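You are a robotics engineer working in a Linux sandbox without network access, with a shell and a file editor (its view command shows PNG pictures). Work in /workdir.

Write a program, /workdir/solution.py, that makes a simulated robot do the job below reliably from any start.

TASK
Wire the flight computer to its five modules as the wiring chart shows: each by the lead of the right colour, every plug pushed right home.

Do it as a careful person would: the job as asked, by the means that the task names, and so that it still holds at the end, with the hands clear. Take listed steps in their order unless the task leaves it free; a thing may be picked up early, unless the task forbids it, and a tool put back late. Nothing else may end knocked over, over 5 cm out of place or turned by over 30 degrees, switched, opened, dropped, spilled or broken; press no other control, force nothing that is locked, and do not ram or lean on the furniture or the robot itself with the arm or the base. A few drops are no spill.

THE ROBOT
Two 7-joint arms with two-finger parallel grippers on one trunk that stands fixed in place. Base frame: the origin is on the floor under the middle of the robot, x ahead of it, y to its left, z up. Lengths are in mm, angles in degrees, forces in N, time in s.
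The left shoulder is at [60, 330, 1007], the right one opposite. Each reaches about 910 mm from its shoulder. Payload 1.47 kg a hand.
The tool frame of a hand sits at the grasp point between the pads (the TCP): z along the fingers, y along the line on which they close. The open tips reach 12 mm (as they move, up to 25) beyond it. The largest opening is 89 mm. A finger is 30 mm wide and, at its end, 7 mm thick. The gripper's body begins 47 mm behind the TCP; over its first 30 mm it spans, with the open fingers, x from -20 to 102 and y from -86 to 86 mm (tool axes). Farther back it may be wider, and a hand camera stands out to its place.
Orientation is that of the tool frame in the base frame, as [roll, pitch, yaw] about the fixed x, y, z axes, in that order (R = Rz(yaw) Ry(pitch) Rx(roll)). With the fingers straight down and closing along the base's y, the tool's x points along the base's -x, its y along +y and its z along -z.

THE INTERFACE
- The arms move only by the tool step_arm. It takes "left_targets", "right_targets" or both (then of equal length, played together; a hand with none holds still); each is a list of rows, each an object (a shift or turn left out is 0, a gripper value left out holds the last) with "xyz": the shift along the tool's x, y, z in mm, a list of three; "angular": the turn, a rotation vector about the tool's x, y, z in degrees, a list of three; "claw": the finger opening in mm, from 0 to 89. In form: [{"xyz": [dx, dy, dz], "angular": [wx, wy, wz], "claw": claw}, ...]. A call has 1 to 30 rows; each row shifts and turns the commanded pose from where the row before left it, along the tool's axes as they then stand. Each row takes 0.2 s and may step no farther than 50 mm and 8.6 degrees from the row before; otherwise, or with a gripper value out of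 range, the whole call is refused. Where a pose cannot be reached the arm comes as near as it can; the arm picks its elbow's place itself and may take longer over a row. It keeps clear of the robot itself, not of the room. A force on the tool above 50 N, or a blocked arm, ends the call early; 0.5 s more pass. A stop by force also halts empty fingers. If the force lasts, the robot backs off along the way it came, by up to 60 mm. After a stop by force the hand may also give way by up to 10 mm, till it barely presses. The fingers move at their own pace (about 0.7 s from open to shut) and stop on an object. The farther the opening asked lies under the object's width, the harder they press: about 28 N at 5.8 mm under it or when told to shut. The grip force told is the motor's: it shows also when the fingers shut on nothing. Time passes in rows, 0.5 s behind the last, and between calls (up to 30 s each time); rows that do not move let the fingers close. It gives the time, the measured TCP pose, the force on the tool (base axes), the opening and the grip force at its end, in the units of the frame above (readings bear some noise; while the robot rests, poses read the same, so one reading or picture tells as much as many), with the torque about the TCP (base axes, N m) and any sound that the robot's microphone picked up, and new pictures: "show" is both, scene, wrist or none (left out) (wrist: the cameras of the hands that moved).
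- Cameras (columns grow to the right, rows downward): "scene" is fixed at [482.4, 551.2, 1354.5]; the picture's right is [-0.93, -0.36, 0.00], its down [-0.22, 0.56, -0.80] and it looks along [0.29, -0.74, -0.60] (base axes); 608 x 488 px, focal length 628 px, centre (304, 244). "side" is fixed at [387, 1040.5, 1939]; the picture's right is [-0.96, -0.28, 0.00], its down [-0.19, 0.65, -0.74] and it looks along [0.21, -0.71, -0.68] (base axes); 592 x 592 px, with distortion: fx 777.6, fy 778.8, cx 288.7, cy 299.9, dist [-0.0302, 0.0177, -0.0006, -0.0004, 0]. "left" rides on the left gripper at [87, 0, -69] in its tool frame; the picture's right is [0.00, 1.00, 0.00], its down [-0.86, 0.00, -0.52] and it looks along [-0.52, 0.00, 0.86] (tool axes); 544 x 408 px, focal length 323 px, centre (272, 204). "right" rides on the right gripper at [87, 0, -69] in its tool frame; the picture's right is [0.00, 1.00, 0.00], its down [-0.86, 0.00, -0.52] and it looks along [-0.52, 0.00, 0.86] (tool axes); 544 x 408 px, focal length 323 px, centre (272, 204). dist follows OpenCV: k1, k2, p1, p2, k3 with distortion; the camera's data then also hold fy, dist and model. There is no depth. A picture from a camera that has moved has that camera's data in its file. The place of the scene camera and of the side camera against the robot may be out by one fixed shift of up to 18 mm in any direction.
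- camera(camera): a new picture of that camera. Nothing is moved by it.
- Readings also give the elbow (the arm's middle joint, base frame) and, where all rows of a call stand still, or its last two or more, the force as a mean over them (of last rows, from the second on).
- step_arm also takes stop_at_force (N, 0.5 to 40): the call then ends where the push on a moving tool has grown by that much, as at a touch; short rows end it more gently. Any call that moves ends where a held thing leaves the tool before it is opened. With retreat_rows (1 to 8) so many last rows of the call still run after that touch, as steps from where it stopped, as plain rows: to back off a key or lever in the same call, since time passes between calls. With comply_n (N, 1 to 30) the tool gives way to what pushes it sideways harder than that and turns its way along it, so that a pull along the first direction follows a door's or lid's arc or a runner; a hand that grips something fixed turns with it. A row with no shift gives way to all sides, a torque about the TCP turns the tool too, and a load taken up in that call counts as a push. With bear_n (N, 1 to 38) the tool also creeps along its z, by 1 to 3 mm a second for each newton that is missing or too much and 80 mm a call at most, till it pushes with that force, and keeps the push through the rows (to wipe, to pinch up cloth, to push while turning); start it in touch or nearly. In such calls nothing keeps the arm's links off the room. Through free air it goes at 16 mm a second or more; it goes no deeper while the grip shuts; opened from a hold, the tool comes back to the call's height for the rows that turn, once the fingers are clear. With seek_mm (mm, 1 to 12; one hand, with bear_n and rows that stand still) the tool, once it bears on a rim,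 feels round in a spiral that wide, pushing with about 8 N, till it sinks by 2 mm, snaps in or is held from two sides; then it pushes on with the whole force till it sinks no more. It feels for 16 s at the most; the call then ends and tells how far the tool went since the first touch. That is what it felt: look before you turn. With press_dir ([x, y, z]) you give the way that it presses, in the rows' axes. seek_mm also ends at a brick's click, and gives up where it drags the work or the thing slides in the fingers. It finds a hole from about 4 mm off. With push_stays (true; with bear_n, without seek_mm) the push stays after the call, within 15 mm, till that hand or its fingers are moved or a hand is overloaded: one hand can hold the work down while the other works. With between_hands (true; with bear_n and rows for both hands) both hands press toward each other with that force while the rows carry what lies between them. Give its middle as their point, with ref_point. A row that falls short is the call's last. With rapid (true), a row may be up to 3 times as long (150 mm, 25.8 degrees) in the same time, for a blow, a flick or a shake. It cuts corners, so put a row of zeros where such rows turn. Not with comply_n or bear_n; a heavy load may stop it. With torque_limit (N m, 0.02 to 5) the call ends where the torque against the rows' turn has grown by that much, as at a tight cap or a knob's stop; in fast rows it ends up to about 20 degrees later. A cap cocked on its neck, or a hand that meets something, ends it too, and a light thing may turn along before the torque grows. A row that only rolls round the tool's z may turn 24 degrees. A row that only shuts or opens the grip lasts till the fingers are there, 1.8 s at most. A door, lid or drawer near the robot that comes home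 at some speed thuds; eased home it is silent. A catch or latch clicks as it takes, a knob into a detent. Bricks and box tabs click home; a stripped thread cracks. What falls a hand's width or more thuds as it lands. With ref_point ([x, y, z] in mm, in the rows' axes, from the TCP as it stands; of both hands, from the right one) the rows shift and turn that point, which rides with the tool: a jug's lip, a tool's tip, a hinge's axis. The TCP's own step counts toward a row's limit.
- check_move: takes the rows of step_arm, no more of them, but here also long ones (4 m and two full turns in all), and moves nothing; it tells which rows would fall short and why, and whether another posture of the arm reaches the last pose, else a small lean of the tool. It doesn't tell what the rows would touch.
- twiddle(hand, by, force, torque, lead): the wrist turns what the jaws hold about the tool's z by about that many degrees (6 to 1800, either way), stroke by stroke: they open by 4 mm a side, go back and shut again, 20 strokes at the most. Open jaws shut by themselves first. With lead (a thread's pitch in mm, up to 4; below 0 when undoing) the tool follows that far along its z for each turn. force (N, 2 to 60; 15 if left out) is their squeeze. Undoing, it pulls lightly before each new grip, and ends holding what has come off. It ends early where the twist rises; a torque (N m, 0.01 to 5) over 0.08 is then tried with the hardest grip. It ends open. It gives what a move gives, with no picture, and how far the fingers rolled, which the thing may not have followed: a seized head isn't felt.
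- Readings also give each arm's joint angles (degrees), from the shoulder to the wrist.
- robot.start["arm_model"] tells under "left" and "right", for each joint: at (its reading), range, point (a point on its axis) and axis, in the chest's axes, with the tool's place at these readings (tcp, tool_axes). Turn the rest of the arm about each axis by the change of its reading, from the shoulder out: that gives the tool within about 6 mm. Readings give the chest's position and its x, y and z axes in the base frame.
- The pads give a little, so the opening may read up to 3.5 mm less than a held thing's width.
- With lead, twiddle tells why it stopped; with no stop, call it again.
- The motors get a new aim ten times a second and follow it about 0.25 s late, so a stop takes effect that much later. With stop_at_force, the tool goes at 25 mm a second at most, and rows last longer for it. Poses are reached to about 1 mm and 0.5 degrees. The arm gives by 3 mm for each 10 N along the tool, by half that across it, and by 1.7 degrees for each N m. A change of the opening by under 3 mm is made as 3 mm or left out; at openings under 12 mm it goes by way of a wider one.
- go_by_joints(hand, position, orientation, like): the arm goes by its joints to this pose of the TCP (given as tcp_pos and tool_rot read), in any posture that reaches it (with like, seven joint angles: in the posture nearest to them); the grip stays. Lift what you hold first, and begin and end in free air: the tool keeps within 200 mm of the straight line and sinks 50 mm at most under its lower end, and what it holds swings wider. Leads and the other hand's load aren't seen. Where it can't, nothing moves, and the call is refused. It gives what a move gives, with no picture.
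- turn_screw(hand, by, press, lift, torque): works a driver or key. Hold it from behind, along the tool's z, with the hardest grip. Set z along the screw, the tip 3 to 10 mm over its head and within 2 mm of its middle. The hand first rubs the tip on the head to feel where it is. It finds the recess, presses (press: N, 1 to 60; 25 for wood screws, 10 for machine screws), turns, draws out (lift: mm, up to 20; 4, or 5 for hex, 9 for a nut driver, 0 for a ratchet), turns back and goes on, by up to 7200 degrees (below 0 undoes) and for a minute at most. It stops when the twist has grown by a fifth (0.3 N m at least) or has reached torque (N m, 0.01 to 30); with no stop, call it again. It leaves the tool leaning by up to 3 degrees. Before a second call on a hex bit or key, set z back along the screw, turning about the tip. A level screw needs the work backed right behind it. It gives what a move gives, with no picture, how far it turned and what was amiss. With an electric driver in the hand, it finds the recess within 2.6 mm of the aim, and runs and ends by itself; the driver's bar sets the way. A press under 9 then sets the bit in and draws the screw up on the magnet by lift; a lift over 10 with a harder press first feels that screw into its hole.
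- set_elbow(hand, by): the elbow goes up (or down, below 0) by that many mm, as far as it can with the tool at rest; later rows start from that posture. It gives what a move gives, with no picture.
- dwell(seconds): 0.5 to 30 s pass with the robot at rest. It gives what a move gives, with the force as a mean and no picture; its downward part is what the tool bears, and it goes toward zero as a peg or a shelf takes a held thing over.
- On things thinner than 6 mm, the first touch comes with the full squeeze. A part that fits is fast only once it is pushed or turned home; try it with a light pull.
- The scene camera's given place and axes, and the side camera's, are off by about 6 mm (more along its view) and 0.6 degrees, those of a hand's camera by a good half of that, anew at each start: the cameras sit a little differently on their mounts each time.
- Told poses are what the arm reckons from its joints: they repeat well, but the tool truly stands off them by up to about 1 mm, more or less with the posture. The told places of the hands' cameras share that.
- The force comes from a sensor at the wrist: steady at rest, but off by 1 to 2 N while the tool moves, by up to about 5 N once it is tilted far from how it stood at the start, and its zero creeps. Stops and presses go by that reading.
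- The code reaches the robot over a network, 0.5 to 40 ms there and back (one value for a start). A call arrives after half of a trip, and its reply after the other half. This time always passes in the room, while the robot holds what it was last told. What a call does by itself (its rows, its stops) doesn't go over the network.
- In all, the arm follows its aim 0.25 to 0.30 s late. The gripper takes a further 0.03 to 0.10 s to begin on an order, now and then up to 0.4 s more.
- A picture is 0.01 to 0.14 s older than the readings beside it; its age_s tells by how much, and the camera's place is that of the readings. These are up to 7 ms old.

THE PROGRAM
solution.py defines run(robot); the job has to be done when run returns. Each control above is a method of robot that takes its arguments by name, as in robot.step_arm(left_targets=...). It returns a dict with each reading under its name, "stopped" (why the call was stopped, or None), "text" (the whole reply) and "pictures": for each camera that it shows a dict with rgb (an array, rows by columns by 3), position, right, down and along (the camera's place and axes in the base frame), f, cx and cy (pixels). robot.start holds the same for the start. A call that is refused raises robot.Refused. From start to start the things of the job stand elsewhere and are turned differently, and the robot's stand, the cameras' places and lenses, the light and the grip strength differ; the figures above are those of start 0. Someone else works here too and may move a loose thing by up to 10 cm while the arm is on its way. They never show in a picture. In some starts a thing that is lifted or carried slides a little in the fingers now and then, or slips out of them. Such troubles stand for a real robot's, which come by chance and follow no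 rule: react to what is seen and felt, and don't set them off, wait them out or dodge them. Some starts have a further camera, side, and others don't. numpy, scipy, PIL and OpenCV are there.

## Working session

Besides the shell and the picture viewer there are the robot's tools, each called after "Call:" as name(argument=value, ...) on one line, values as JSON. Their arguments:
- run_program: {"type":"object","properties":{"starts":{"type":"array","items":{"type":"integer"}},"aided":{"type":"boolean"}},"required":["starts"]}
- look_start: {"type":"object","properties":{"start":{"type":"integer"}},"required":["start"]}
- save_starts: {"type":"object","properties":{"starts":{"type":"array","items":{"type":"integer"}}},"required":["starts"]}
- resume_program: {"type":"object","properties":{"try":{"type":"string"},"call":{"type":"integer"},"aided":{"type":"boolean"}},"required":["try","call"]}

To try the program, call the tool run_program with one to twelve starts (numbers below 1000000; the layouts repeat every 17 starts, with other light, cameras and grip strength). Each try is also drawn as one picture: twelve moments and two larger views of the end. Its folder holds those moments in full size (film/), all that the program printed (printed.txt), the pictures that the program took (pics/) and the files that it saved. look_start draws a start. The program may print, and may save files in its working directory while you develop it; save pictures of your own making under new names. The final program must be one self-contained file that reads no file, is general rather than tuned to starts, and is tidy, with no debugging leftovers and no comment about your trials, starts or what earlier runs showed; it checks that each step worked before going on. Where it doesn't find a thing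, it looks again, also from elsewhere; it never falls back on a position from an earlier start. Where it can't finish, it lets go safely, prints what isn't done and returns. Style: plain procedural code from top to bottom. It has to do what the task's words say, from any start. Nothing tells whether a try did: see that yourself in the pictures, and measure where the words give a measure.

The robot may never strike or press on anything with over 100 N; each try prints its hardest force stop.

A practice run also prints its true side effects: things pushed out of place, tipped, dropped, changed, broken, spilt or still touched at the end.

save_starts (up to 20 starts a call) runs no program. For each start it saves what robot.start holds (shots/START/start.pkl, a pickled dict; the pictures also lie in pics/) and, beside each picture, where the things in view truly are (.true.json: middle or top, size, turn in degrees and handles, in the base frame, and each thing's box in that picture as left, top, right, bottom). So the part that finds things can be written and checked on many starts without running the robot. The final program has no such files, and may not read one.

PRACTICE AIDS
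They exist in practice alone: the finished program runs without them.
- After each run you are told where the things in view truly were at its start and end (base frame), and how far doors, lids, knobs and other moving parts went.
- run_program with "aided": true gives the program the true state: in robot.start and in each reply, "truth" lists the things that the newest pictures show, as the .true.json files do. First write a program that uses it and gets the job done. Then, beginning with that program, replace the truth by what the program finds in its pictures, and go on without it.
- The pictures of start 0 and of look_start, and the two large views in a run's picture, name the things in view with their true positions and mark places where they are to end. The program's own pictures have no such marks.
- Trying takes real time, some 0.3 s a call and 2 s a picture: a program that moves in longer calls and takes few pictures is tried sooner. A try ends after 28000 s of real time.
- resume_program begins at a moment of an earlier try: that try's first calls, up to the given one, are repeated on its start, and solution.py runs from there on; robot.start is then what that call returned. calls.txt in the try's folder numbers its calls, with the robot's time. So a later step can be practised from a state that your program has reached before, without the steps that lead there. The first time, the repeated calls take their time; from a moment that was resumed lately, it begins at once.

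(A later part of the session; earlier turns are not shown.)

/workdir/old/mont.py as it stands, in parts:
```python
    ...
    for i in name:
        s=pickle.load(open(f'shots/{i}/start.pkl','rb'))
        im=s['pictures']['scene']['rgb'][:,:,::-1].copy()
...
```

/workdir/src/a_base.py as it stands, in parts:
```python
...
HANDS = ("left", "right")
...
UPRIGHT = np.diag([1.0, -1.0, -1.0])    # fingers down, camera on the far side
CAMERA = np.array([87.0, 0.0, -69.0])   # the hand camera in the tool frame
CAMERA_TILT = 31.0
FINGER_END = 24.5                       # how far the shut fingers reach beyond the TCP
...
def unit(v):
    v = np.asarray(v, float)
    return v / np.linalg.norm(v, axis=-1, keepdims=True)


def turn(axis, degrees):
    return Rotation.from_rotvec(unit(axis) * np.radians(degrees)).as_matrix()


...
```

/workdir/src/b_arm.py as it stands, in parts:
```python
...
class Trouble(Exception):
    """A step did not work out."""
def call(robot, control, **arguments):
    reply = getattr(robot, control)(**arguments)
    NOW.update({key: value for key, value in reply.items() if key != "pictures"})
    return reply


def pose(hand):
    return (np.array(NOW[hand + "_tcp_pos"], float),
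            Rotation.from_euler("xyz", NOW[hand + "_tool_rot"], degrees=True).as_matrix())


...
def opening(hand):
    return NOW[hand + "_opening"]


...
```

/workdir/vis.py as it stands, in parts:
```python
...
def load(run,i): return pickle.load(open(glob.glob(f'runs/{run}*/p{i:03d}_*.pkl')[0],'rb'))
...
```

View /workdir/v/a.png

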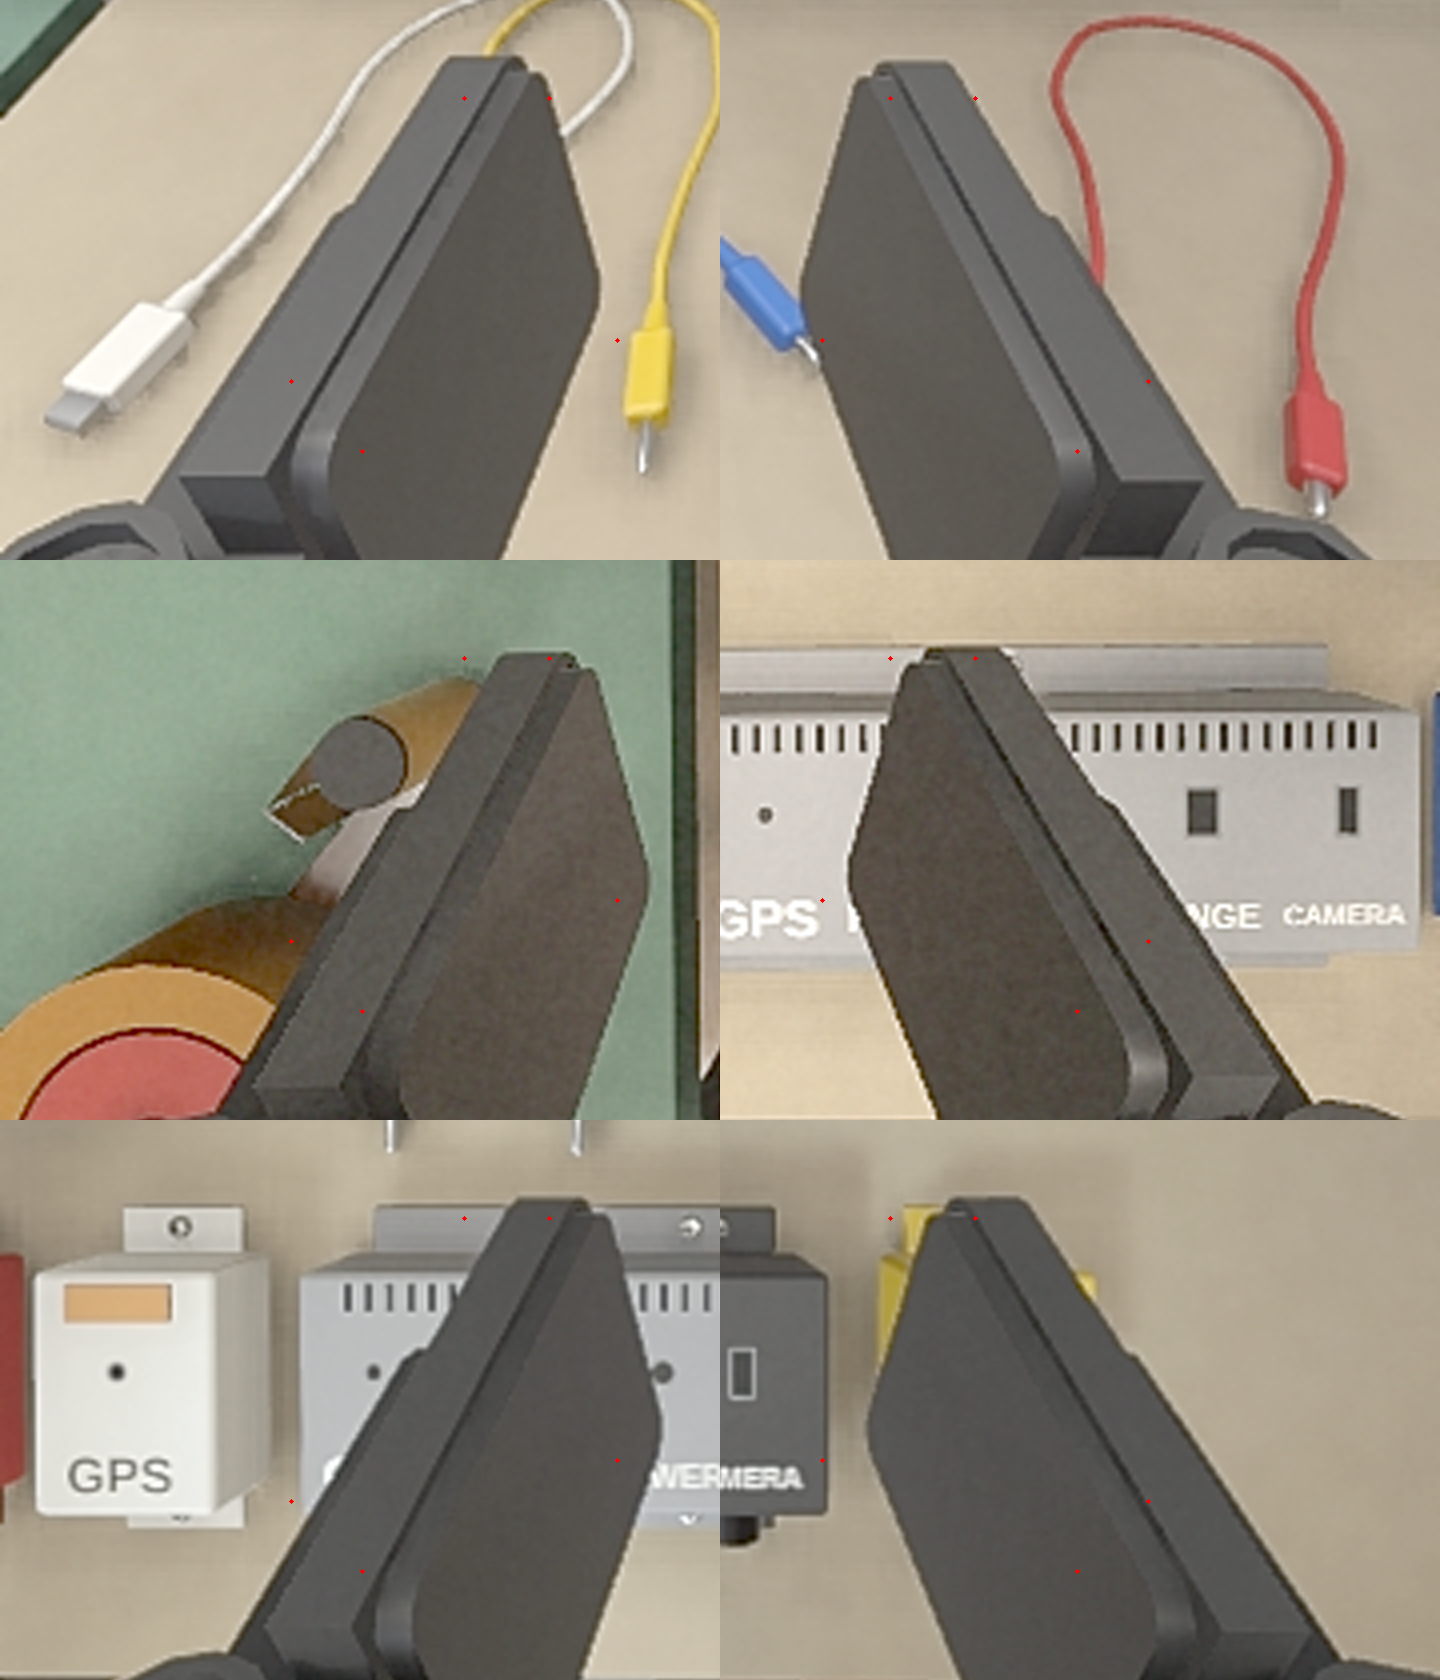

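```bash
cd /workdir && cat > t3.py <<'EOF'
import pickle,glob,numpy as np
from scipy.spatial.transform import Rotation as Ro
np.set_printoptions(precision=2,suppress=True,linewidth=200)
for s in (1,5):
  for f in sorted(glob.glob(f'runs/013_start{s}/p*.pkl'))[:12]:
    p=pickle.load(open(f,'rb')); h='left' if 'left' in f else 'right'; S=p['S']
    R=Ro.from_euler('xyz',S[h+'_tool_rot'],degrees=True).as_matrix()
    print(f[-22:],R.T@(p['position']-S[h+'_tcp_pos']),R.T@p['along']*100,R.T@p['right']*100)
EOF
python3 t3.py
```

```text
art1/p000_left_row.pkl [ 88.36   0.39 -68.11] [-51.68   0.15  85.61] [  0.08 100.    -0.13]
rt1/p001_right_row.pkl [ 86.6    0.04 -69.2 ] [-51.73   0.13  85.57] [  0.18 100.    -0.04]
art1/p002_left_top.pkl [ 87.54   0.31 -67.41] [-51.69   0.02  85.61] [  0.11 100.     0.04]
rt1/p003_right_top.pkl [ 86.65  -0.28 -69.27] [-51.68   0.13  85.61] [  0.13 100.    -0.08]
1/p004_right_chart.pkl [ 86.68  -0.16 -69.45] [-51.69  -0.07  85.6 ] [  0.07 100.     0.13]
t1/p005_right_sock.pkl [ 86.54  -0.35 -69.25] [-51.6    0.2   85.66] [  0.19 100.    -0.12]
t1/p006_right_sock.pkl [ 86.54   0.05 -69.25] [-51.56   0.13  85.68] [  0.15 100.    -0.04]
t1/p007_right_sock.pkl [ 86.56  -0.17 -69.  ] [-51.71   0.03  85.6 ] [  0.06 100.     0.01]
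t1/p008_right_sock.pkl [ 86.74  -0.19 -69.25] [-51.62   0.19  85.65] [  0.11 100.    -0.16]
t1/p009_right_plug.pkl [ 86.89  -0.31 -69.47] [-51.7   0.1  85.6] [  0.22 100.     0.01]
t1/p010_right_plug.pkl [ 86.65  -0.23 -69.26] [-51.66   0.09  85.62] [  0.19 100.     0.01]
rt1/p011_left_sock.pkl [ 88.5    0.01 -67.9 ] [-51.71   0.17  85.59] [  0.11 100.    -0.12]
art5/p000_left_row.pkl [ 85.6    1.25 -68.2 ] [-51.64  -0.12  85.64] [ -0.   100.     0.14]
rt5/p001_right_row.pkl [ 86.68   0.2  -69.15] [-51.76  -0.08  85.57] [  0.01 100.     0.1 ]
art5/p002_left_top.pkl [ 85.09   0.88 -68.72] [-51.67  -0.04  85.62] [  0.01 100.     0.06]
rt5/p003_right_top.pkl [ 86.82   0.31 -69.2 ] [-51.66  -0.07  85.62] [ -0.02 100.     0.07]
5/p004_right_chart.pkl [ 86.88   0.07 -69.23] [-51.74  -0.02  85.58] [ -0.09 100.    -0.04]
t5/p005_right_sock.pkl [ 86.78   0.15 -69.35] [-51.79  -0.03  85.54] [  0.03 100.     0.04]
t5/p006_right_sock.pkl [ 86.86   0.35 -69.2 ] [-51.68  -0.04  85.61] [  0.03 100.     0.08]
t5/p007_right_sock.pkl [ 86.96   0.15 -69.3 ] [-51.66  -0.08  85.63] [ -0.  100.    0.1]
t5/p008_right_sock.pkl [ 86.78  -0.27 -69.05] [-51.8    0.02  85.54] [  0.09 100.     0.04]
t5/p009_right_plug.pkl [ 86.79  -0.01 -69.26] [-51.78  -0.04  85.55] [ -0.02 100.     0.02]
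t5/p010_right_plug.pkl [ 86.92   0.25 -69.22] [-51.78  -0.04  85.56] [ -0.08 100.     0.  ]
rt5/p011_left_sock.pkl [ 85.63   0.91 -68.05] [-51.76   0.04  85.56] [  0.09 100.     0.  ]
```

```bash
cd /workdir && sed -i 's/CAMERA = np.array(\[87.0, 0.0, -69.0\])  /CAMERA = np.array([86.8, 0.0, -69.2])  /; s/CAMERA_TILT = 31.0/CAMERA_TILT = 31.1/' src/a_base.py && cat >> src/a_base.py <<'EOF'

def search(score, start, spread, rounds, count):
    """The parameters with the best score, by drawing ever closer round the best draws."""
    random = np.random.default_rng(0)
    middle, mix = np.array(start, float), np.diag(np.asarray(spread, float))
    best, best_score = middle, -np.inf
    for _ in range(rounds):
        draws = middle + random.standard_normal((count, len(middle))) @ mix.T
        draws[0], draws[1] = middle, best
        scores = score(draws)
        order = np.argsort(-scores)[:max(count // 8, 12)]
        best, best_score, middle = draws[order[0]], scores[order[0]], draws[order].mean(0)
        mix = np.linalg.cholesky(0.8 * np.cov(draws[order].T) + 0.25 * mix @ mix.T)
    return best, best_score

EOF
cat > t4.py <<'EOF'
import pickle,glob,time
exec(open('src/a_base.py').read())
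np.set_printoptions(precision=2,suppress=True,linewidth=200)
from scipy.optimize import minimize
A=np.array([Y,turn(Y,-CAMERA_TILT)@-X,turn(Y,-CAMERA_TILT)@Z]); print(A)
def sample(im,uv): return ndimage.map_coordinates(im,[uv[...,1],uv[...,0]],order=1,mode='nearest')
E=np.array([[[15,53,-22],[15,53,-9]],[[15,52,-3],[15,52,10]],[[15,51,13],[15,47.5,13]],[[10,44.4,12],[-10,44.4,12]],[[-15,44.4,7],[-15,44.4,-22]]],float)
def edges(E):
    return np.concatenate([E,E[:,::-1]*[1,-1,1]])
def score(gray,par,E,gap=1.0,each=False):
    E=edges(E); P=np.linspace(E[:,0],E[:,1],10,axis=1)
    d=(P-CAMERA-par[:,None,None,:3])@A.T
    w=(d[...,0]+1j*d[...,1])/d[...,2]*323*np.exp(-1j*np.radians(par[:,3,None,None]))+272+204j
    n=w[...,-1:]-w[...,:1]; n=1j*n/abs(n)
    f=lambda w: ndimage.map_coordinates(gray,[w.imag,w.real],order=1,mode='nearest')
    g=f(w+gap*n)-f(w-gap*n)
    return g.mean(2) if each else g.mean((1,2))
G=[];names=[]
for i in range(37):
    s=pickle.load(open(f'shots/{i}/start.pkl','rb'))
    for h in HANDS:
        g=[s['pictures'][h]['rgb']]+[pickle.load(open(f,'rb'))['rgb'] for f in glob.glob(f'runs/013_start{i}/p*{h}*.pkl')]
        G.append(cv2.GaussianBlur(np.mean([np.sqrt(np.minimum(x.max(2),130).astype(np.float32)) for x in g],0),(0,0),.8)); names.append((i,h,len(g)))
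def fit(g,E):
    b=cv2.GaussianBlur(g,(0,0),2)
    p,_=search(lambda P:score(b,P,E,3),[0,0,0,0],[3,3,3,.3],6,400)
    return search(lambda P:score(g,P,E),p,[.5,.5,.5,.2],10,100)
for it in range(4):
    R=[fit(g,E) for g in G]; P=np.array([r[0] for r in R]); print(it,P.mean(0),P.std(0),np.mean([r[1] for r in R]),np.min([r[1] for r in R]))
    P=P-P.mean(0)
    for k,dim in enumerate([1,1,2,2,0]):
        def c(v):
            F=E.copy(); F[k,:,dim]+=v
            return -np.mean([score(g,p[None],F,each=True)[0,[k,k+5]].mean() for g,p in zip(G,P)])
        v0=min(np.arange(-3,3.1,.5),key=lambda a:c(np.array([a,a])))
        r=minimize(c,[v0,v0],method='Nelder-Mead',options=dict(initial_simplex=np.array([[0,0],[.3,0],[0,.3]])+v0,xatol=.02,fatol=1e-3)); E[k,:,dim]+=r.x
    print(E.reshape(5,6))
for n,r in zip(names,R):
    if n[2]>1 or r[1]<1.2: print(n,r[0],round(r[1],2))
EOF
time python3 t4.py
```

```text
[[ 0.    1.    0.  ]
 [-0.86  0.   -0.52]
 [-0.52  0.    0.86]]
0 [-0.29 -0.08  1.62 -0.02] [2.37 2.06 3.11 0.24] 3.1560576 2.2507281
[[ 15.    53.3  -22.    15.    53.22  -9.  ]
 [ 15.    52.25  -3.    15.    52.23  10.  ]
 [ 15.    51.    11.41  15.    47.5   11.38]
 [ 10.    44.4   11.03 -10.    44.4   10.96]
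 [-13.81  44.4    7.   -14.02  44.4  -22.  ]]
1 [-0.01 -0.05 -0.04  0.  ] [2.4  2.11 3.13 0.25] 3.615543 2.5964518
[[ 15.    53.31 -22.    15.    53.23  -9.  ]
 [ 15.    52.27  -3.    15.    52.24  10.  ]
 [ 15.    51.    11.45  15.    47.5   11.44]
 [ 10.    44.4   11.02 -10.    44.4   10.99]
 [-13.8   44.4    7.   -14.03  44.4  -22.  ]]
2 [ 0.01 -0.05 -0.01  0.  ] [2.41 2.11 3.13 0.25] 3.6166422 2.5981007
[[ 15.    53.32 -22.    15.    53.23  -9.  ]
 [ 15.    52.27  -3.    15.    52.24  10.  ]
 [ 15.    51.    11.45  15.    47.5   11.44]
 [ 10.    44.4   11.02 -10.    44.4   10.99]
 [-13.8   44.4    7.   -14.03  44.4  -22.  ]]
3 [ 0.01 -0.05 -0.02  0.  ] [2.41 2.11 3.13 0.25] 3.616706 2.5969424
[[ 15.    53.32 -22.    15.    53.23  -9.  ]
 [ 15.    52.27  -3.    15.    52.24  10.  ]
 [ 15.    51.    11.45  15.    47.5   11.45]
 [ 10.    44.4   11.02 -10.    44.4   11.  ]
 [-13.81  44.4    7.   -14.02  44.4  -22.  ]]
(1, 'left', 9) [-0.46 -0.79 -1.4   0.15] 3.69
(1, 'right', 10) [ 0.01  1.19 -5.22  0.42] 3.4
(5, 'left', 9) [-0.82  4.95 -0.55  0.08] 3.04
(5, 'right', 10) [-0.75  1.8  -4.06 -0.2 ] 3.58
(14, 'left', 9) [ 1.44 -2.29 -2.87  0.3 ] 3.23
(14, 'right', 10) [-3.59 -0.18 -0.93 -0.  ] 3.52
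(19, 'left', 9) [-2.78  1.46 -2.68  0.2 ] 3.67
(19, 'right', 10) [-1.42 -0.15  1.77  0.11] 4.01
(24, 'left', 9) [ 0.14 -2.17 -0.83 -0.38] 2.88
(24, 'right', 10) [ 3.78  0.5  -0.45 -0.39] 3.33
(29, 'left', 9) [ 0.26 -1.2  -1.41  0.38] 2.99
(29, 'right', 10) [ 0.06 -3.81 -2.71 -0.  ] 3.25
(30, 'left', 9) [-0.52 -1.31 -4.08 -0.  ] 3.39
(30, 'right', 10) [ 0.86 -2.17  1.18 -0.29] 3.66
(33, 'left', 9) [-1.12  2.91  0.77  0.24] 2.6
(33, 'right', 10) [ 5.14 -1.63 -6.1  -0.12] 2.7
real	0m13.021s
user	0m12.867s
sys	0m0.272s
```

```bash
cd /workdir && cat > src/c_see.py <<'EOF'

# ---------------------------------------------------------------- the hand cameras

# The outline of one open finger in the tool frame, as seen from the camera.
FINGER_EDGES = np.array([
    [[15, 53.3, -22], [15, 53.3, -9]], [[15, 52.3, -3], [15, 52.3, 10]], [[15, 51, 11.5], [15, 47.5, 11.5]],
    [[10, 44.4, 11], [-10, 44.4, 11]], [[-14, 44.4, 7], [-14, 44.4, -22]]])
MOUNTS = {hand: np.zeros(4) for hand in HANDS}      # each camera's shift on its mount, and its roll


def snapshot(robot, hand):
    picture = call(robot, "camera", camera=hand)["pictures"][hand]
    return dict(picture, hand=hand, tool=pose(hand), opening=opening(hand))


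def project(view, points):
    """Picture positions of points, as column + 1j * row."""
    (tcp, R), mount = view["tool"], MOUNTS[view["hand"]]
    d = np.asarray(points, float) - tcp - R @ (CAMERA + mount[:3])
    spot = (d @ view["right"] + 1j * (d @ view["down"])) / np.maximum(d @ view["along"], 1)
    return spot * view["f"] * np.exp(-1j * np.radians(mount[3])) + view["cx"] + 1j * view["cy"]


def sight_line(view, spot):
    """The camera's place, and the direction in which it sees a picture position."""
    (tcp, R), mount = view["tool"], MOUNTS[view["hand"]]
    w = (spot - view["cx"] - 1j * view["cy"]) * np.exp(1j * np.radians(mount[3])) / view["f"]
    return tcp + R @ (CAMERA + mount[:3]), unit(view["along"] + w.real * view["right"] + w.imag * view["down"])


def at_height(view, spot, z):
    eye, way = sight_line(view, spot)
    return eye + way * (z - eye[2]) / way[2]


def crossing(lines):
    """The point nearest to all sight lines, and how far it lies off the farthest of them."""
    across = [np.eye(3) - np.outer(way, way) for _, way in lines]
    point = np.linalg.lstsq(sum(across), sum(M @ eye for M, (eye, _) in zip(across, lines)), rcond=None)[0]
    return point, max(np.linalg.norm(M @ (point - eye)) for M, (eye, _) in zip(across, lines))


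def sample(image, spots):
    return ndimage.map_coordinates(image, [spots.imag, spots.real], order=1, mode="nearest")


def calibrate(views):
    """Find how a camera sits on its mount from the outline of its own open fingers."""
    grey = np.mean([np.sqrt(np.minimum(view["rgb"].max(2), 130).astype(np.float32)) for view in views], 0)
    edges = np.concatenate([FINGER_EDGES, FINGER_EDGES[:, ::-1] * (1, -1, 1)])
    points = np.linspace(edges[:, 0], edges[:, 1], 10, axis=1) - CAMERA
    axes, view = turn(Y, -CAMERA_TILT) @ np.column_stack([Y, -X, Z]), views[0]

    def contrast(mounts, image, gap):
        d = (points - mounts[:, None, None, :3]) @ axes
        spots = (d[..., 0] + 1j * d[..., 1]) / d[..., 2] * np.exp(-1j * np.radians(mounts[:, 3, None, None]))
        spots = spots * view["f"] + view["cx"] + 1j * view["cy"]
        out = 1j * gap * np.exp(1j * np.angle(spots[..., -1:] - spots[..., :1]))
        return (sample(image, spots + out) - sample(image, spots - out)).mean((1, 2))

    rough, fine = (cv2.GaussianBlur(grey, (0, 0), blur) for blur in (2.2, 0.8))
    mount, _ = search(lambda m: contrast(m, rough, 3), np.zeros(4), (3.5, 3.5, 3.5, 0.3), 6, 600)
    MOUNTS[view["hand"]], _ = search(lambda m: contrast(m, fine, 1), mount, (0.5, 0.5, 0.5, 0.2), 10, 100)


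def unhidden(view):
    """The pixels that the hand's own fingers do not cover."""
    mask, (tcp, R), inner = np.ones(view["rgb"].shape[:2], np.uint8), view["tool"], view["opening"] / 2 - 1
    end = 13 + (FINGER_END - 11) * (1 - (view["opening"] / 89) ** 2)
    for side in (-1, 1):
        for outer, z0, z1 in ((13, -30, 0), (45, -60, -32)):
            corners = np.array(list(itertools.product((-16, 17), (inner, inner + outer), (end + z0, end + z1))))
            spots = project(view, tcp + corners * (1, side, 1) @ R.T)
            cv2.fillConvexPoly(mask, cv2.convexHull(np.int32(np.column_stack([spots.real, spots.imag]))), 0)
    return mask


def flatten(view, image, points):
    """The image as it shows on a grid of points."""
    spots = project(view, points).astype(np.complex64)
    return cv2.remap(image, spots.real.copy(), spots.imag.copy(), cv2.INTER_LINEAR)


def plan_grid(xs, ys, z):
    return np.stack(np.broadcast_arrays(xs[:, None], ys, z), -1)

EOF
cat > dev.py <<'EOF'
import pickle,glob,time,json,os,sys
for _f in sorted(glob.glob('/workdir/src/[a-w]_*.py')): exec(compile(open(_f).read(),_f,'exec'))
np.set_printoptions(precision=1,suppress=True,linewidth=200)
def loadv(f):
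    p=pickle.load(open(f,'rb'))
    if 'tool' not in p:
        h='left' if '_left' in f else 'right'; S=p['S']
        p.update(hand=h,tool=(np.array(S[h+'_tcp_pos']),Rotation.from_euler('xyz',S[h+'_tool_rot'],degrees=True).as_matrix()),opening=S[h+'_opening'])
    p['name']=os.path.basename(f)[:-4]
    return p
def survey(s,run='013'):
    V=[loadv(f) for f in sorted(glob.glob(f'runs/{run}_start{s}/p[0-9]*.pkl'))]
    for h in HANDS: calibrate([v for v in V if v['hand']==h][:4])
    return V
def tag(V,t): return [v for v in V if v['name'].endswith(t)]
def save(ims,cols=1,name='a'):
    ims=[np.asarray(i) for i in ims]; ims=[np.dstack([i]*3) if i.ndim==2 else i for i in ims]
    H=max(i.shape[0] for i in ims);W=max(i.shape[1] for i in ims)
    ims=[np.pad(np.clip(i,0,255).astype(np.uint8),((0,H-i.shape[0]),(0,W-i.shape[1]),(0,0))) for i in ims]
    while len(ims)%cols: ims.append(ims[0]*0)
    cv2.imwrite(f'v/{name}.png',np.vstack([np.hstack(ims[i:i+cols]) for i in range(0,len(ims),cols)])[:,:,::-1])
ST=[1,5,14,19,24,29,30,33]
EOF
cat > t5.py <<'EOF'
exec(open('dev.py').read())
out=[]
for s in ST:
    V=survey(s)
    g=plan_grid(np.arange(650,500,-1.),np.arange(320,-560,-1.),769.)
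    for v in tag(V,'row'):
        im=flatten(v,v['rgb']*unhidden(v)[...,None],g); out.append(im)
save(out,2)
EOF
python3 t5.py
```

```text
(no output)
```

View /workdir/v/a.png

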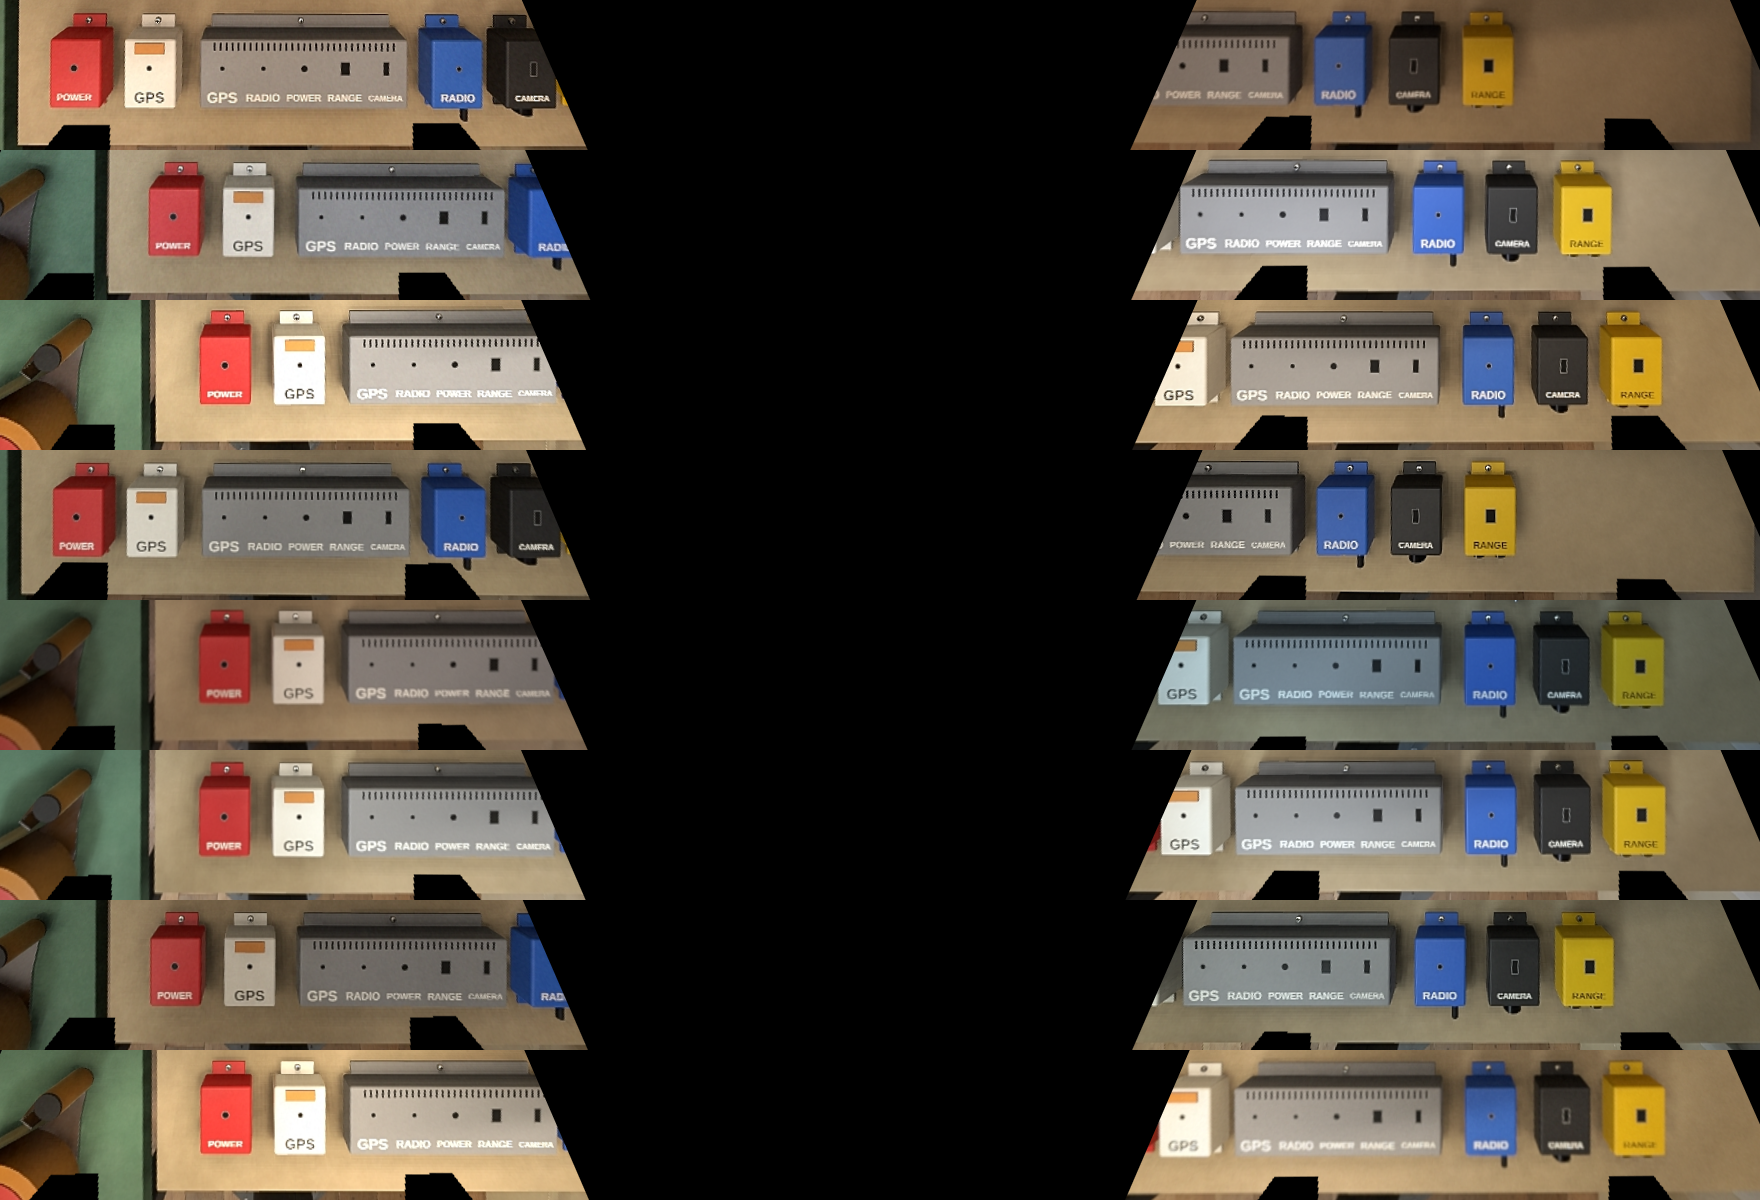

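```bash
cd /workdir && cat > t6.py <<'EOF'
exec(open('dev.py').read())
np.set_printoptions(precision=2)
import collections
D=collections.defaultdict(list)
def lc(rgb): l=np.log(np.asarray(rgb,float)+6); return np.stack([l[...,0]-l[...,1],l[...,2]-l[...,1],l.mean(-1)],-1)
for s in ST:
    V=survey(s)
    for h in HANDS:
        W=[v for v in V if v['hand']==h]
        g=plan_grid(np.arange(860,640,-4.),np.arange(120,-450,-4.),740.)
        meds=[]
        for v in W:
            m=flatten(v,unhidden(v),g)>0
            if m.sum()>300: meds.append(np.median(lc(flatten(v,v['rgb'],g)[m]),0))
        ref=meds[1]; 
        if s in(1,5): print(s,h,np.array(meds).T)
        for v in W:
            if 'chart' in v['name']: continue
            m=flatten(v,unhidden(v),g)>0; D['table']+=list((lc(flatten(v,cv2.blur(v['rgb'],(3,3)),g)[m])-ref)[::7])
            for t in v['S']['truth']:
                if 'plug' in t['name']:
                    w=project(v,np.array(t['centre'])+[0,0,5]); u,vv=int(round(w.real)),int(round(w.imag))
                    if 3<u<540 and 3<vv<404 and unhidden(v)[vv,u]: D[t['name']].append(lc(v['rgb'][vv-1:vv+2,u-1:u+2].mean((0,1)))-ref)
for k,v in D.items(): print(k,len(v)); print(np.percentile(v,[1,10,50,90,99],axis=0).T)
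EOF
python3 t6.py
```

```text
1 left [[ 0.21  0.21  0.2   0.2   0.21  0.2   0.21]
 [-0.32 -0.32 -0.32 -0.32 -0.33 -0.33 -0.32]
 [ 4.79  4.8   4.87  4.89  4.83  4.85  4.8 ]]
1 right [[ 0.23  0.23  0.23  0.23  0.23  0.23  0.22  0.23  0.23]
 [-0.32 -0.33 -0.33 -0.33 -0.33 -0.32 -0.32 -0.33 -0.32]
 [ 4.44  4.54  4.72  4.67  4.74  4.76  4.71  4.67  4.6 ]]
5 left [[ 0.11  0.11  0.11  0.11  0.12  0.11  0.11]
 [-0.2  -0.21 -0.2  -0.21 -0.21 -0.21 -0.21]
 [ 4.8   4.82  4.84  4.98  4.96  4.99  4.87]]
5 right [[ 0.1   0.11  0.11  0.12  0.11  0.11  0.1   0.11  0.11]
 [-0.19 -0.2  -0.21 -0.21 -0.2  -0.19 -0.19 -0.2  -0.2 ]
 [ 4.86  4.89  4.99  4.88  4.96  4.88  5.06  4.91  4.95]]
table 48847
[[-0.8  -0.02 -0.    0.02  0.4 ]
 [-0.81 -0.02  0.    0.03  0.69]
 [-0.7  -0.29  0.01  0.14  0.31]]
white plug 83
[[-0.17 -0.16 -0.1  -0.09 -0.08]
 [ 0.16  0.16  0.18  0.2   0.29]
 [ 0.23  0.31  0.51  0.64  0.7 ]]
yellow plug 107
[[-0.14 -0.01  0.07  0.09  0.11]
 [-1.25 -1.13 -0.81 -0.6  -0.53]
 [-0.39 -0.14  0.06  0.15  0.22]]
green plug 111
[[-1.09 -1.02 -0.83 -0.68 -0.59]
 [-0.36 -0.34 -0.28 -0.2  -0.16]
 [-0.68 -0.46 -0.27 -0.14 -0.03]]
blue plug 87
[[-0.7  -0.66 -0.51 -0.42 -0.38]
 [ 0.7   0.73  0.78  0.85  0.89]
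 [-0.51 -0.38 -0.18 -0.04  0.04]]
red plug 62
[[ 0.75  0.82  1.02  1.13  1.17]
 [ 0.12  0.18  0.2   0.22  0.23]
 [-0.77 -0.67 -0.48 -0.23 -0.17]]
```

```bash
cd /workdir && cat > src/d_row.py <<'EOF'

# ---------------------------------------------------------------- colours

# log(red / green) and log(blue / green) of each colour, over those of the bench top.
TINTS = {"white": (-0.10, 0.18), "yellow": (0.07, -0.80), "green": (-0.83, -0.28),
         "blue": (-0.51, 0.78), "red": (1.00, 0.20)}
BENCH_TONE = {}     # the bench top's colour in each camera


def tones(view):
    """Per pixel: the two tints and the lightness, all against the bench top."""
    logs = np.log(cv2.GaussianBlur(view["rgb"].astype(np.float32), (0, 0), 0.5) + 6)
    mix = np.float32([[1, 0, 1 / 3], [-1, -1, 1 / 3], [0, 1, 1 / 3]])
    return logs @ mix - BENCH_TONE.get(view["hand"], 0)


def learn_bench_tone(view):
    grid = plan_grid(np.arange(640.0, 860, 4), np.arange(-400.0, 100, 4), BENCH_HEIGHT)
    seen = flatten(view, unhidden(view), grid) > 0
    BENCH_TONE[view["hand"]] = np.median(flatten(view, tones(view), grid)[seen], 0)


def colour_name(tone):
    """The name of a surface's colour; white, grey and black differ in lightness alone."""
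    name = min(TINTS, key=lambda name: np.linalg.norm(tone[:2] - TINTS[name]))
    if name != "white":
        return name
    return "white" if tone[2] > 0.3 else "grey" if tone[2] > -0.35 else "black"


# ---------------------------------------------------------------- the sockets

def socket_marks(view, xs, ys):
    """How much each place on the plane of the modules' tops looks like a mark on a plain surface."""
    grid = plan_grid(xs, ys, BENCH_HEIGHT + MODULE_HEIGHT)
    grey = cv2.GaussianBlur(flatten(view, np.log(view["rgb"].max(2) + np.float32(15)), grid), (0, 0), 0.8)
    edge = np.hypot(*np.gradient(grey))
    inner, gap, outer = (cv2.boxFilter(edge, -1, size, normalize=False) for size in ((11, 15), (17, 19), (35, 23)))
    marks = cv2.GaussianBlur((inner / 165) / ((outer - gap) / 482 + 0.004), (0, 0), 1.5)
    return marks * cv2.erode(flatten(view, unhidden(view), grid), np.ones((25, 37), np.uint8))

EOF
sed -i 's/^FINGER_END = .*/&\nBENCH_HEIGHT = 740.0                    # where the search for the bench top begins\nMODULE_HEIGHT = 29.0/' src/a_base.py
cat > t5.py <<'EOF'
exec(open('dev.py').read())
out=[]
for s in ST:
    V=survey(s)
    xs,ys=np.arange(650,500,-1.),np.arange(320,-560,-1.)
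    m=[socket_marks(v,xs,ys) for v in tag(V,'row')]
    M=np.maximum(*m); out.append(M*30)
    pk=np.argwhere((M==ndimage.maximum_filter(M,21))&(M>1.3))
    print(s,[(int(xs[i]),int(ys[j]),round(float(M[i,j]),1)) for i,j in pk[np.argsort(-M[tuple(pk.T)])][:15]])
save(out,2)
EOF
python3 t5.py
```

```text
1 [(582, -25, 25.5), (581, -65, 25.0), (584, -288, 21.3), (580, 171, 20.4), (583, 246, 19.5), (582, 16, 19.3), (581, -138, 14.0), (580, 57, 12.7), (581, 97, 12.2), (538, -158, 10.8), (584, -213, 10.7), (590, -164, 4.9), (578, -241, 3.6), (538, -216, 3.4), (575, -315, 3.4)]
5 [(585, -387, 32.7), (586, -164, 28.2), (586, -124, 23.6), (585, -82, 20.0), (583, 147, 17.4), (581, 72, 15.8), (585, -313, 14.9), (585, -41, 14.9), (586, -238, 14.4), (585, -1, 12.9), (540, -253, 12.2), (594, 320, 5.1), (574, -187, 4.7), (586, -264, 4.4), (576, -287, 3.9)]
14 [(585, 96, 30.3), (585, -438, 30.1), (584, -215, 29.6), (586, -175, 25.4), (583, 20, 23.8), (585, -134, 20.0), (584, -288, 17.4), (584, -93, 15.1), (585, -52, 15.0), (584, -363, 14.0), (538, -301, 11.1), (575, -28, 4.9), (591, -334, 4.6), (576, 49, 4.2), (576, -4, 3.9)]
19 [(584, -290, 30.7), (584, -27, 27.6), (585, -67, 27.4), (584, 244, 22.1), (582, 15, 18.3), (581, 170, 18.2), (583, -140, 16.1), (584, -215, 13.9), (538, -161, 12.6), (583, 55, 11.6), (584, 96, 10.7), (580, -167, 5.1), (585, -242, 4.1), (539, -302, 4.0), (539, -277, 3.9)]
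24 [(585, -217, 26.4), (584, -440, 26.0), (585, -176, 22.9), (586, 96, 18.7), (586, -133, 16.8), (584, 21, 12.6), (584, -290, 12.5), (584, -365, 12.2), (584, -55, 11.0), (584, -94, 9.7), (538, -303, 7.9), (576, -31, 6.1), (596, 175, 5.1), (577, -7, 4.4), (595, -313, 4.2)]
29 [(585, -441, 26.1), (585, -218, 23.3), (585, -177, 20.2), (583, 96, 19.9), (581, 21, 17.6), (583, -133, 17.6), (585, -366, 14.3), (583, -291, 11.9), (584, -57, 11.7), (539, -304, 11.5), (582, -92, 10.4), (575, -33, 6.6), (596, 175, 5.7), (641, 175, 4.5), (579, -9, 4.4)]
30 [(583, -389, 27.4), (584, -166, 23.3), (583, -125, 20.0), (582, 71, 17.6), (584, 146, 17.0), (584, -85, 16.2), (584, -239, 15.5), (582, -44, 13.0), (583, -4, 12.7), (583, -315, 10.7), (538, -255, 10.2), (583, 43, 4.7), (581, -189, 4.2), (589, -266, 4.0), (556, -191, 3.5)]
33 [(585, 95, 29.5), (585, -441, 24.6), (585, -176, 20.5), (584, 20, 19.6), (585, -135, 18.3), (584, -218, 15.2), (584, -53, 12.5), (586, -94, 12.5), (538, -304, 9.2), (584, -366, 8.4), (582, -291, 4.9), (586, 48, 4.8), (585, -32, 4.3), (582, 172, 3.9), (584, -337, 3.8)]
```

View /workdir/v/a.png

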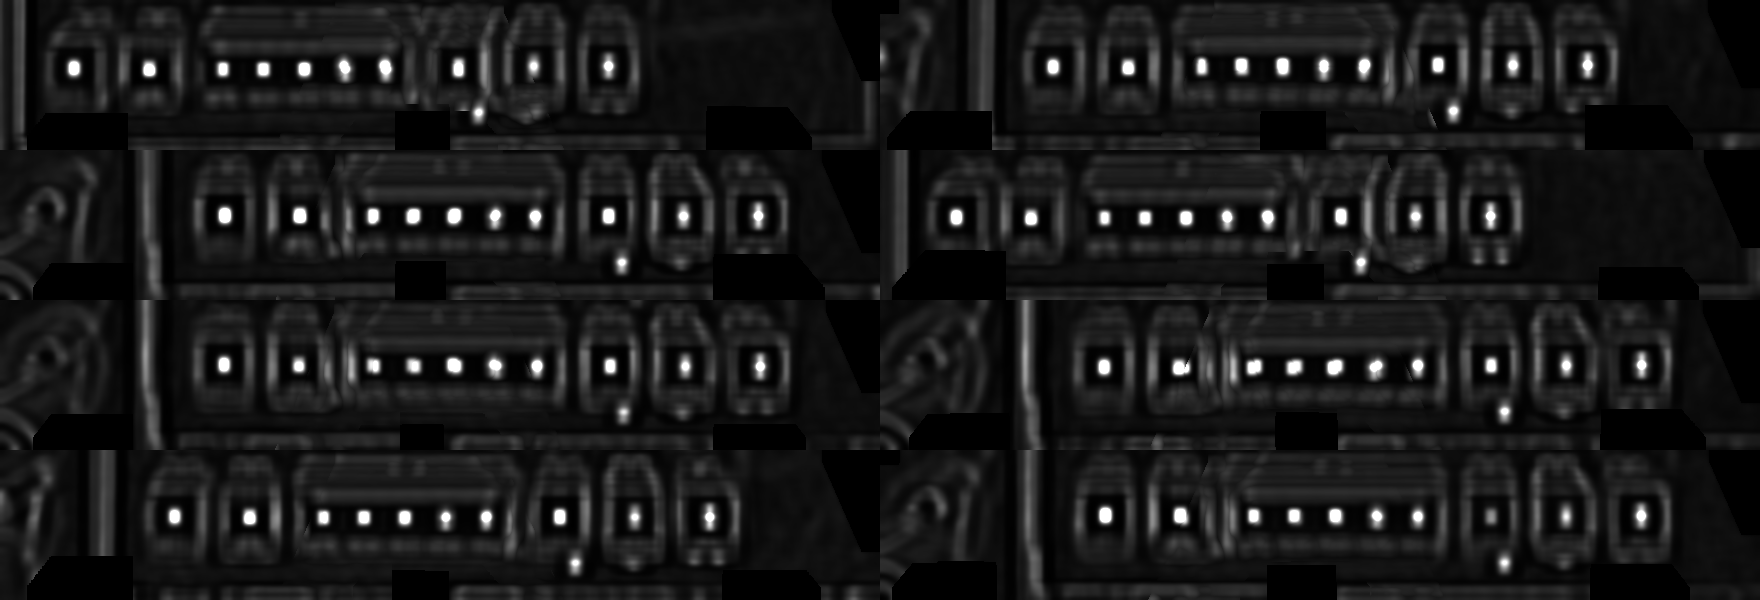

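```bash
cd /workdir && cat >> src/d_row.py <<'EOF'

def rough_sockets(views):
    """The ten strongest marks that lie on one line across the bench, from left to right."""
    xs, ys = np.arange(480.0, 700), np.arange(-620.0, 400)
    marks = np.max([socket_marks(view, xs, ys) for view in views], 0)
    rows, columns = np.nonzero((marks == ndimage.maximum_filter(marks, (21, 61))) & (marks > 4))
    found = np.column_stack([xs[rows], ys[columns], np.full(len(rows), BENCH_HEIGHT + MODULE_HEIGHT)])
    strength, best = marks[rows, columns], []
    for a, b in itertools.combinations(found, 2):
        if abs(a[1] - b[1]) > 150:
            near = np.nonzero(np.abs((found - a) @ unit(np.cross(b - a, Z))) < 6)[0]
            best = max(best, near[np.argsort(-strength[near])[:10]], key=lambda picks: strength[picks].sum())
    if len(best) < 10:
        raise Trouble("the ten sockets are not in sight")
    return sorted(found[best], key=lambda point: -point[1])

EOF
cat > t5.py <<'EOF'
exec(open('dev.py').read())
out=[]
for s in ST:
    V=survey(s)
    S=rough_sockets(tag(V,'row'))
    for p in S:
        v=min(tag(V,'sock'),key=lambda v:abs(v['tool'][0][1]-p[1]))
        d=np.arange(-11,11,1/7.); out.append(flatten(v,v['rgb'],plan_grid(p[0]-d,p[1]-d,769.)))
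save(out,10)
EOF
python3 t5.py
```

```text
(no output)
```

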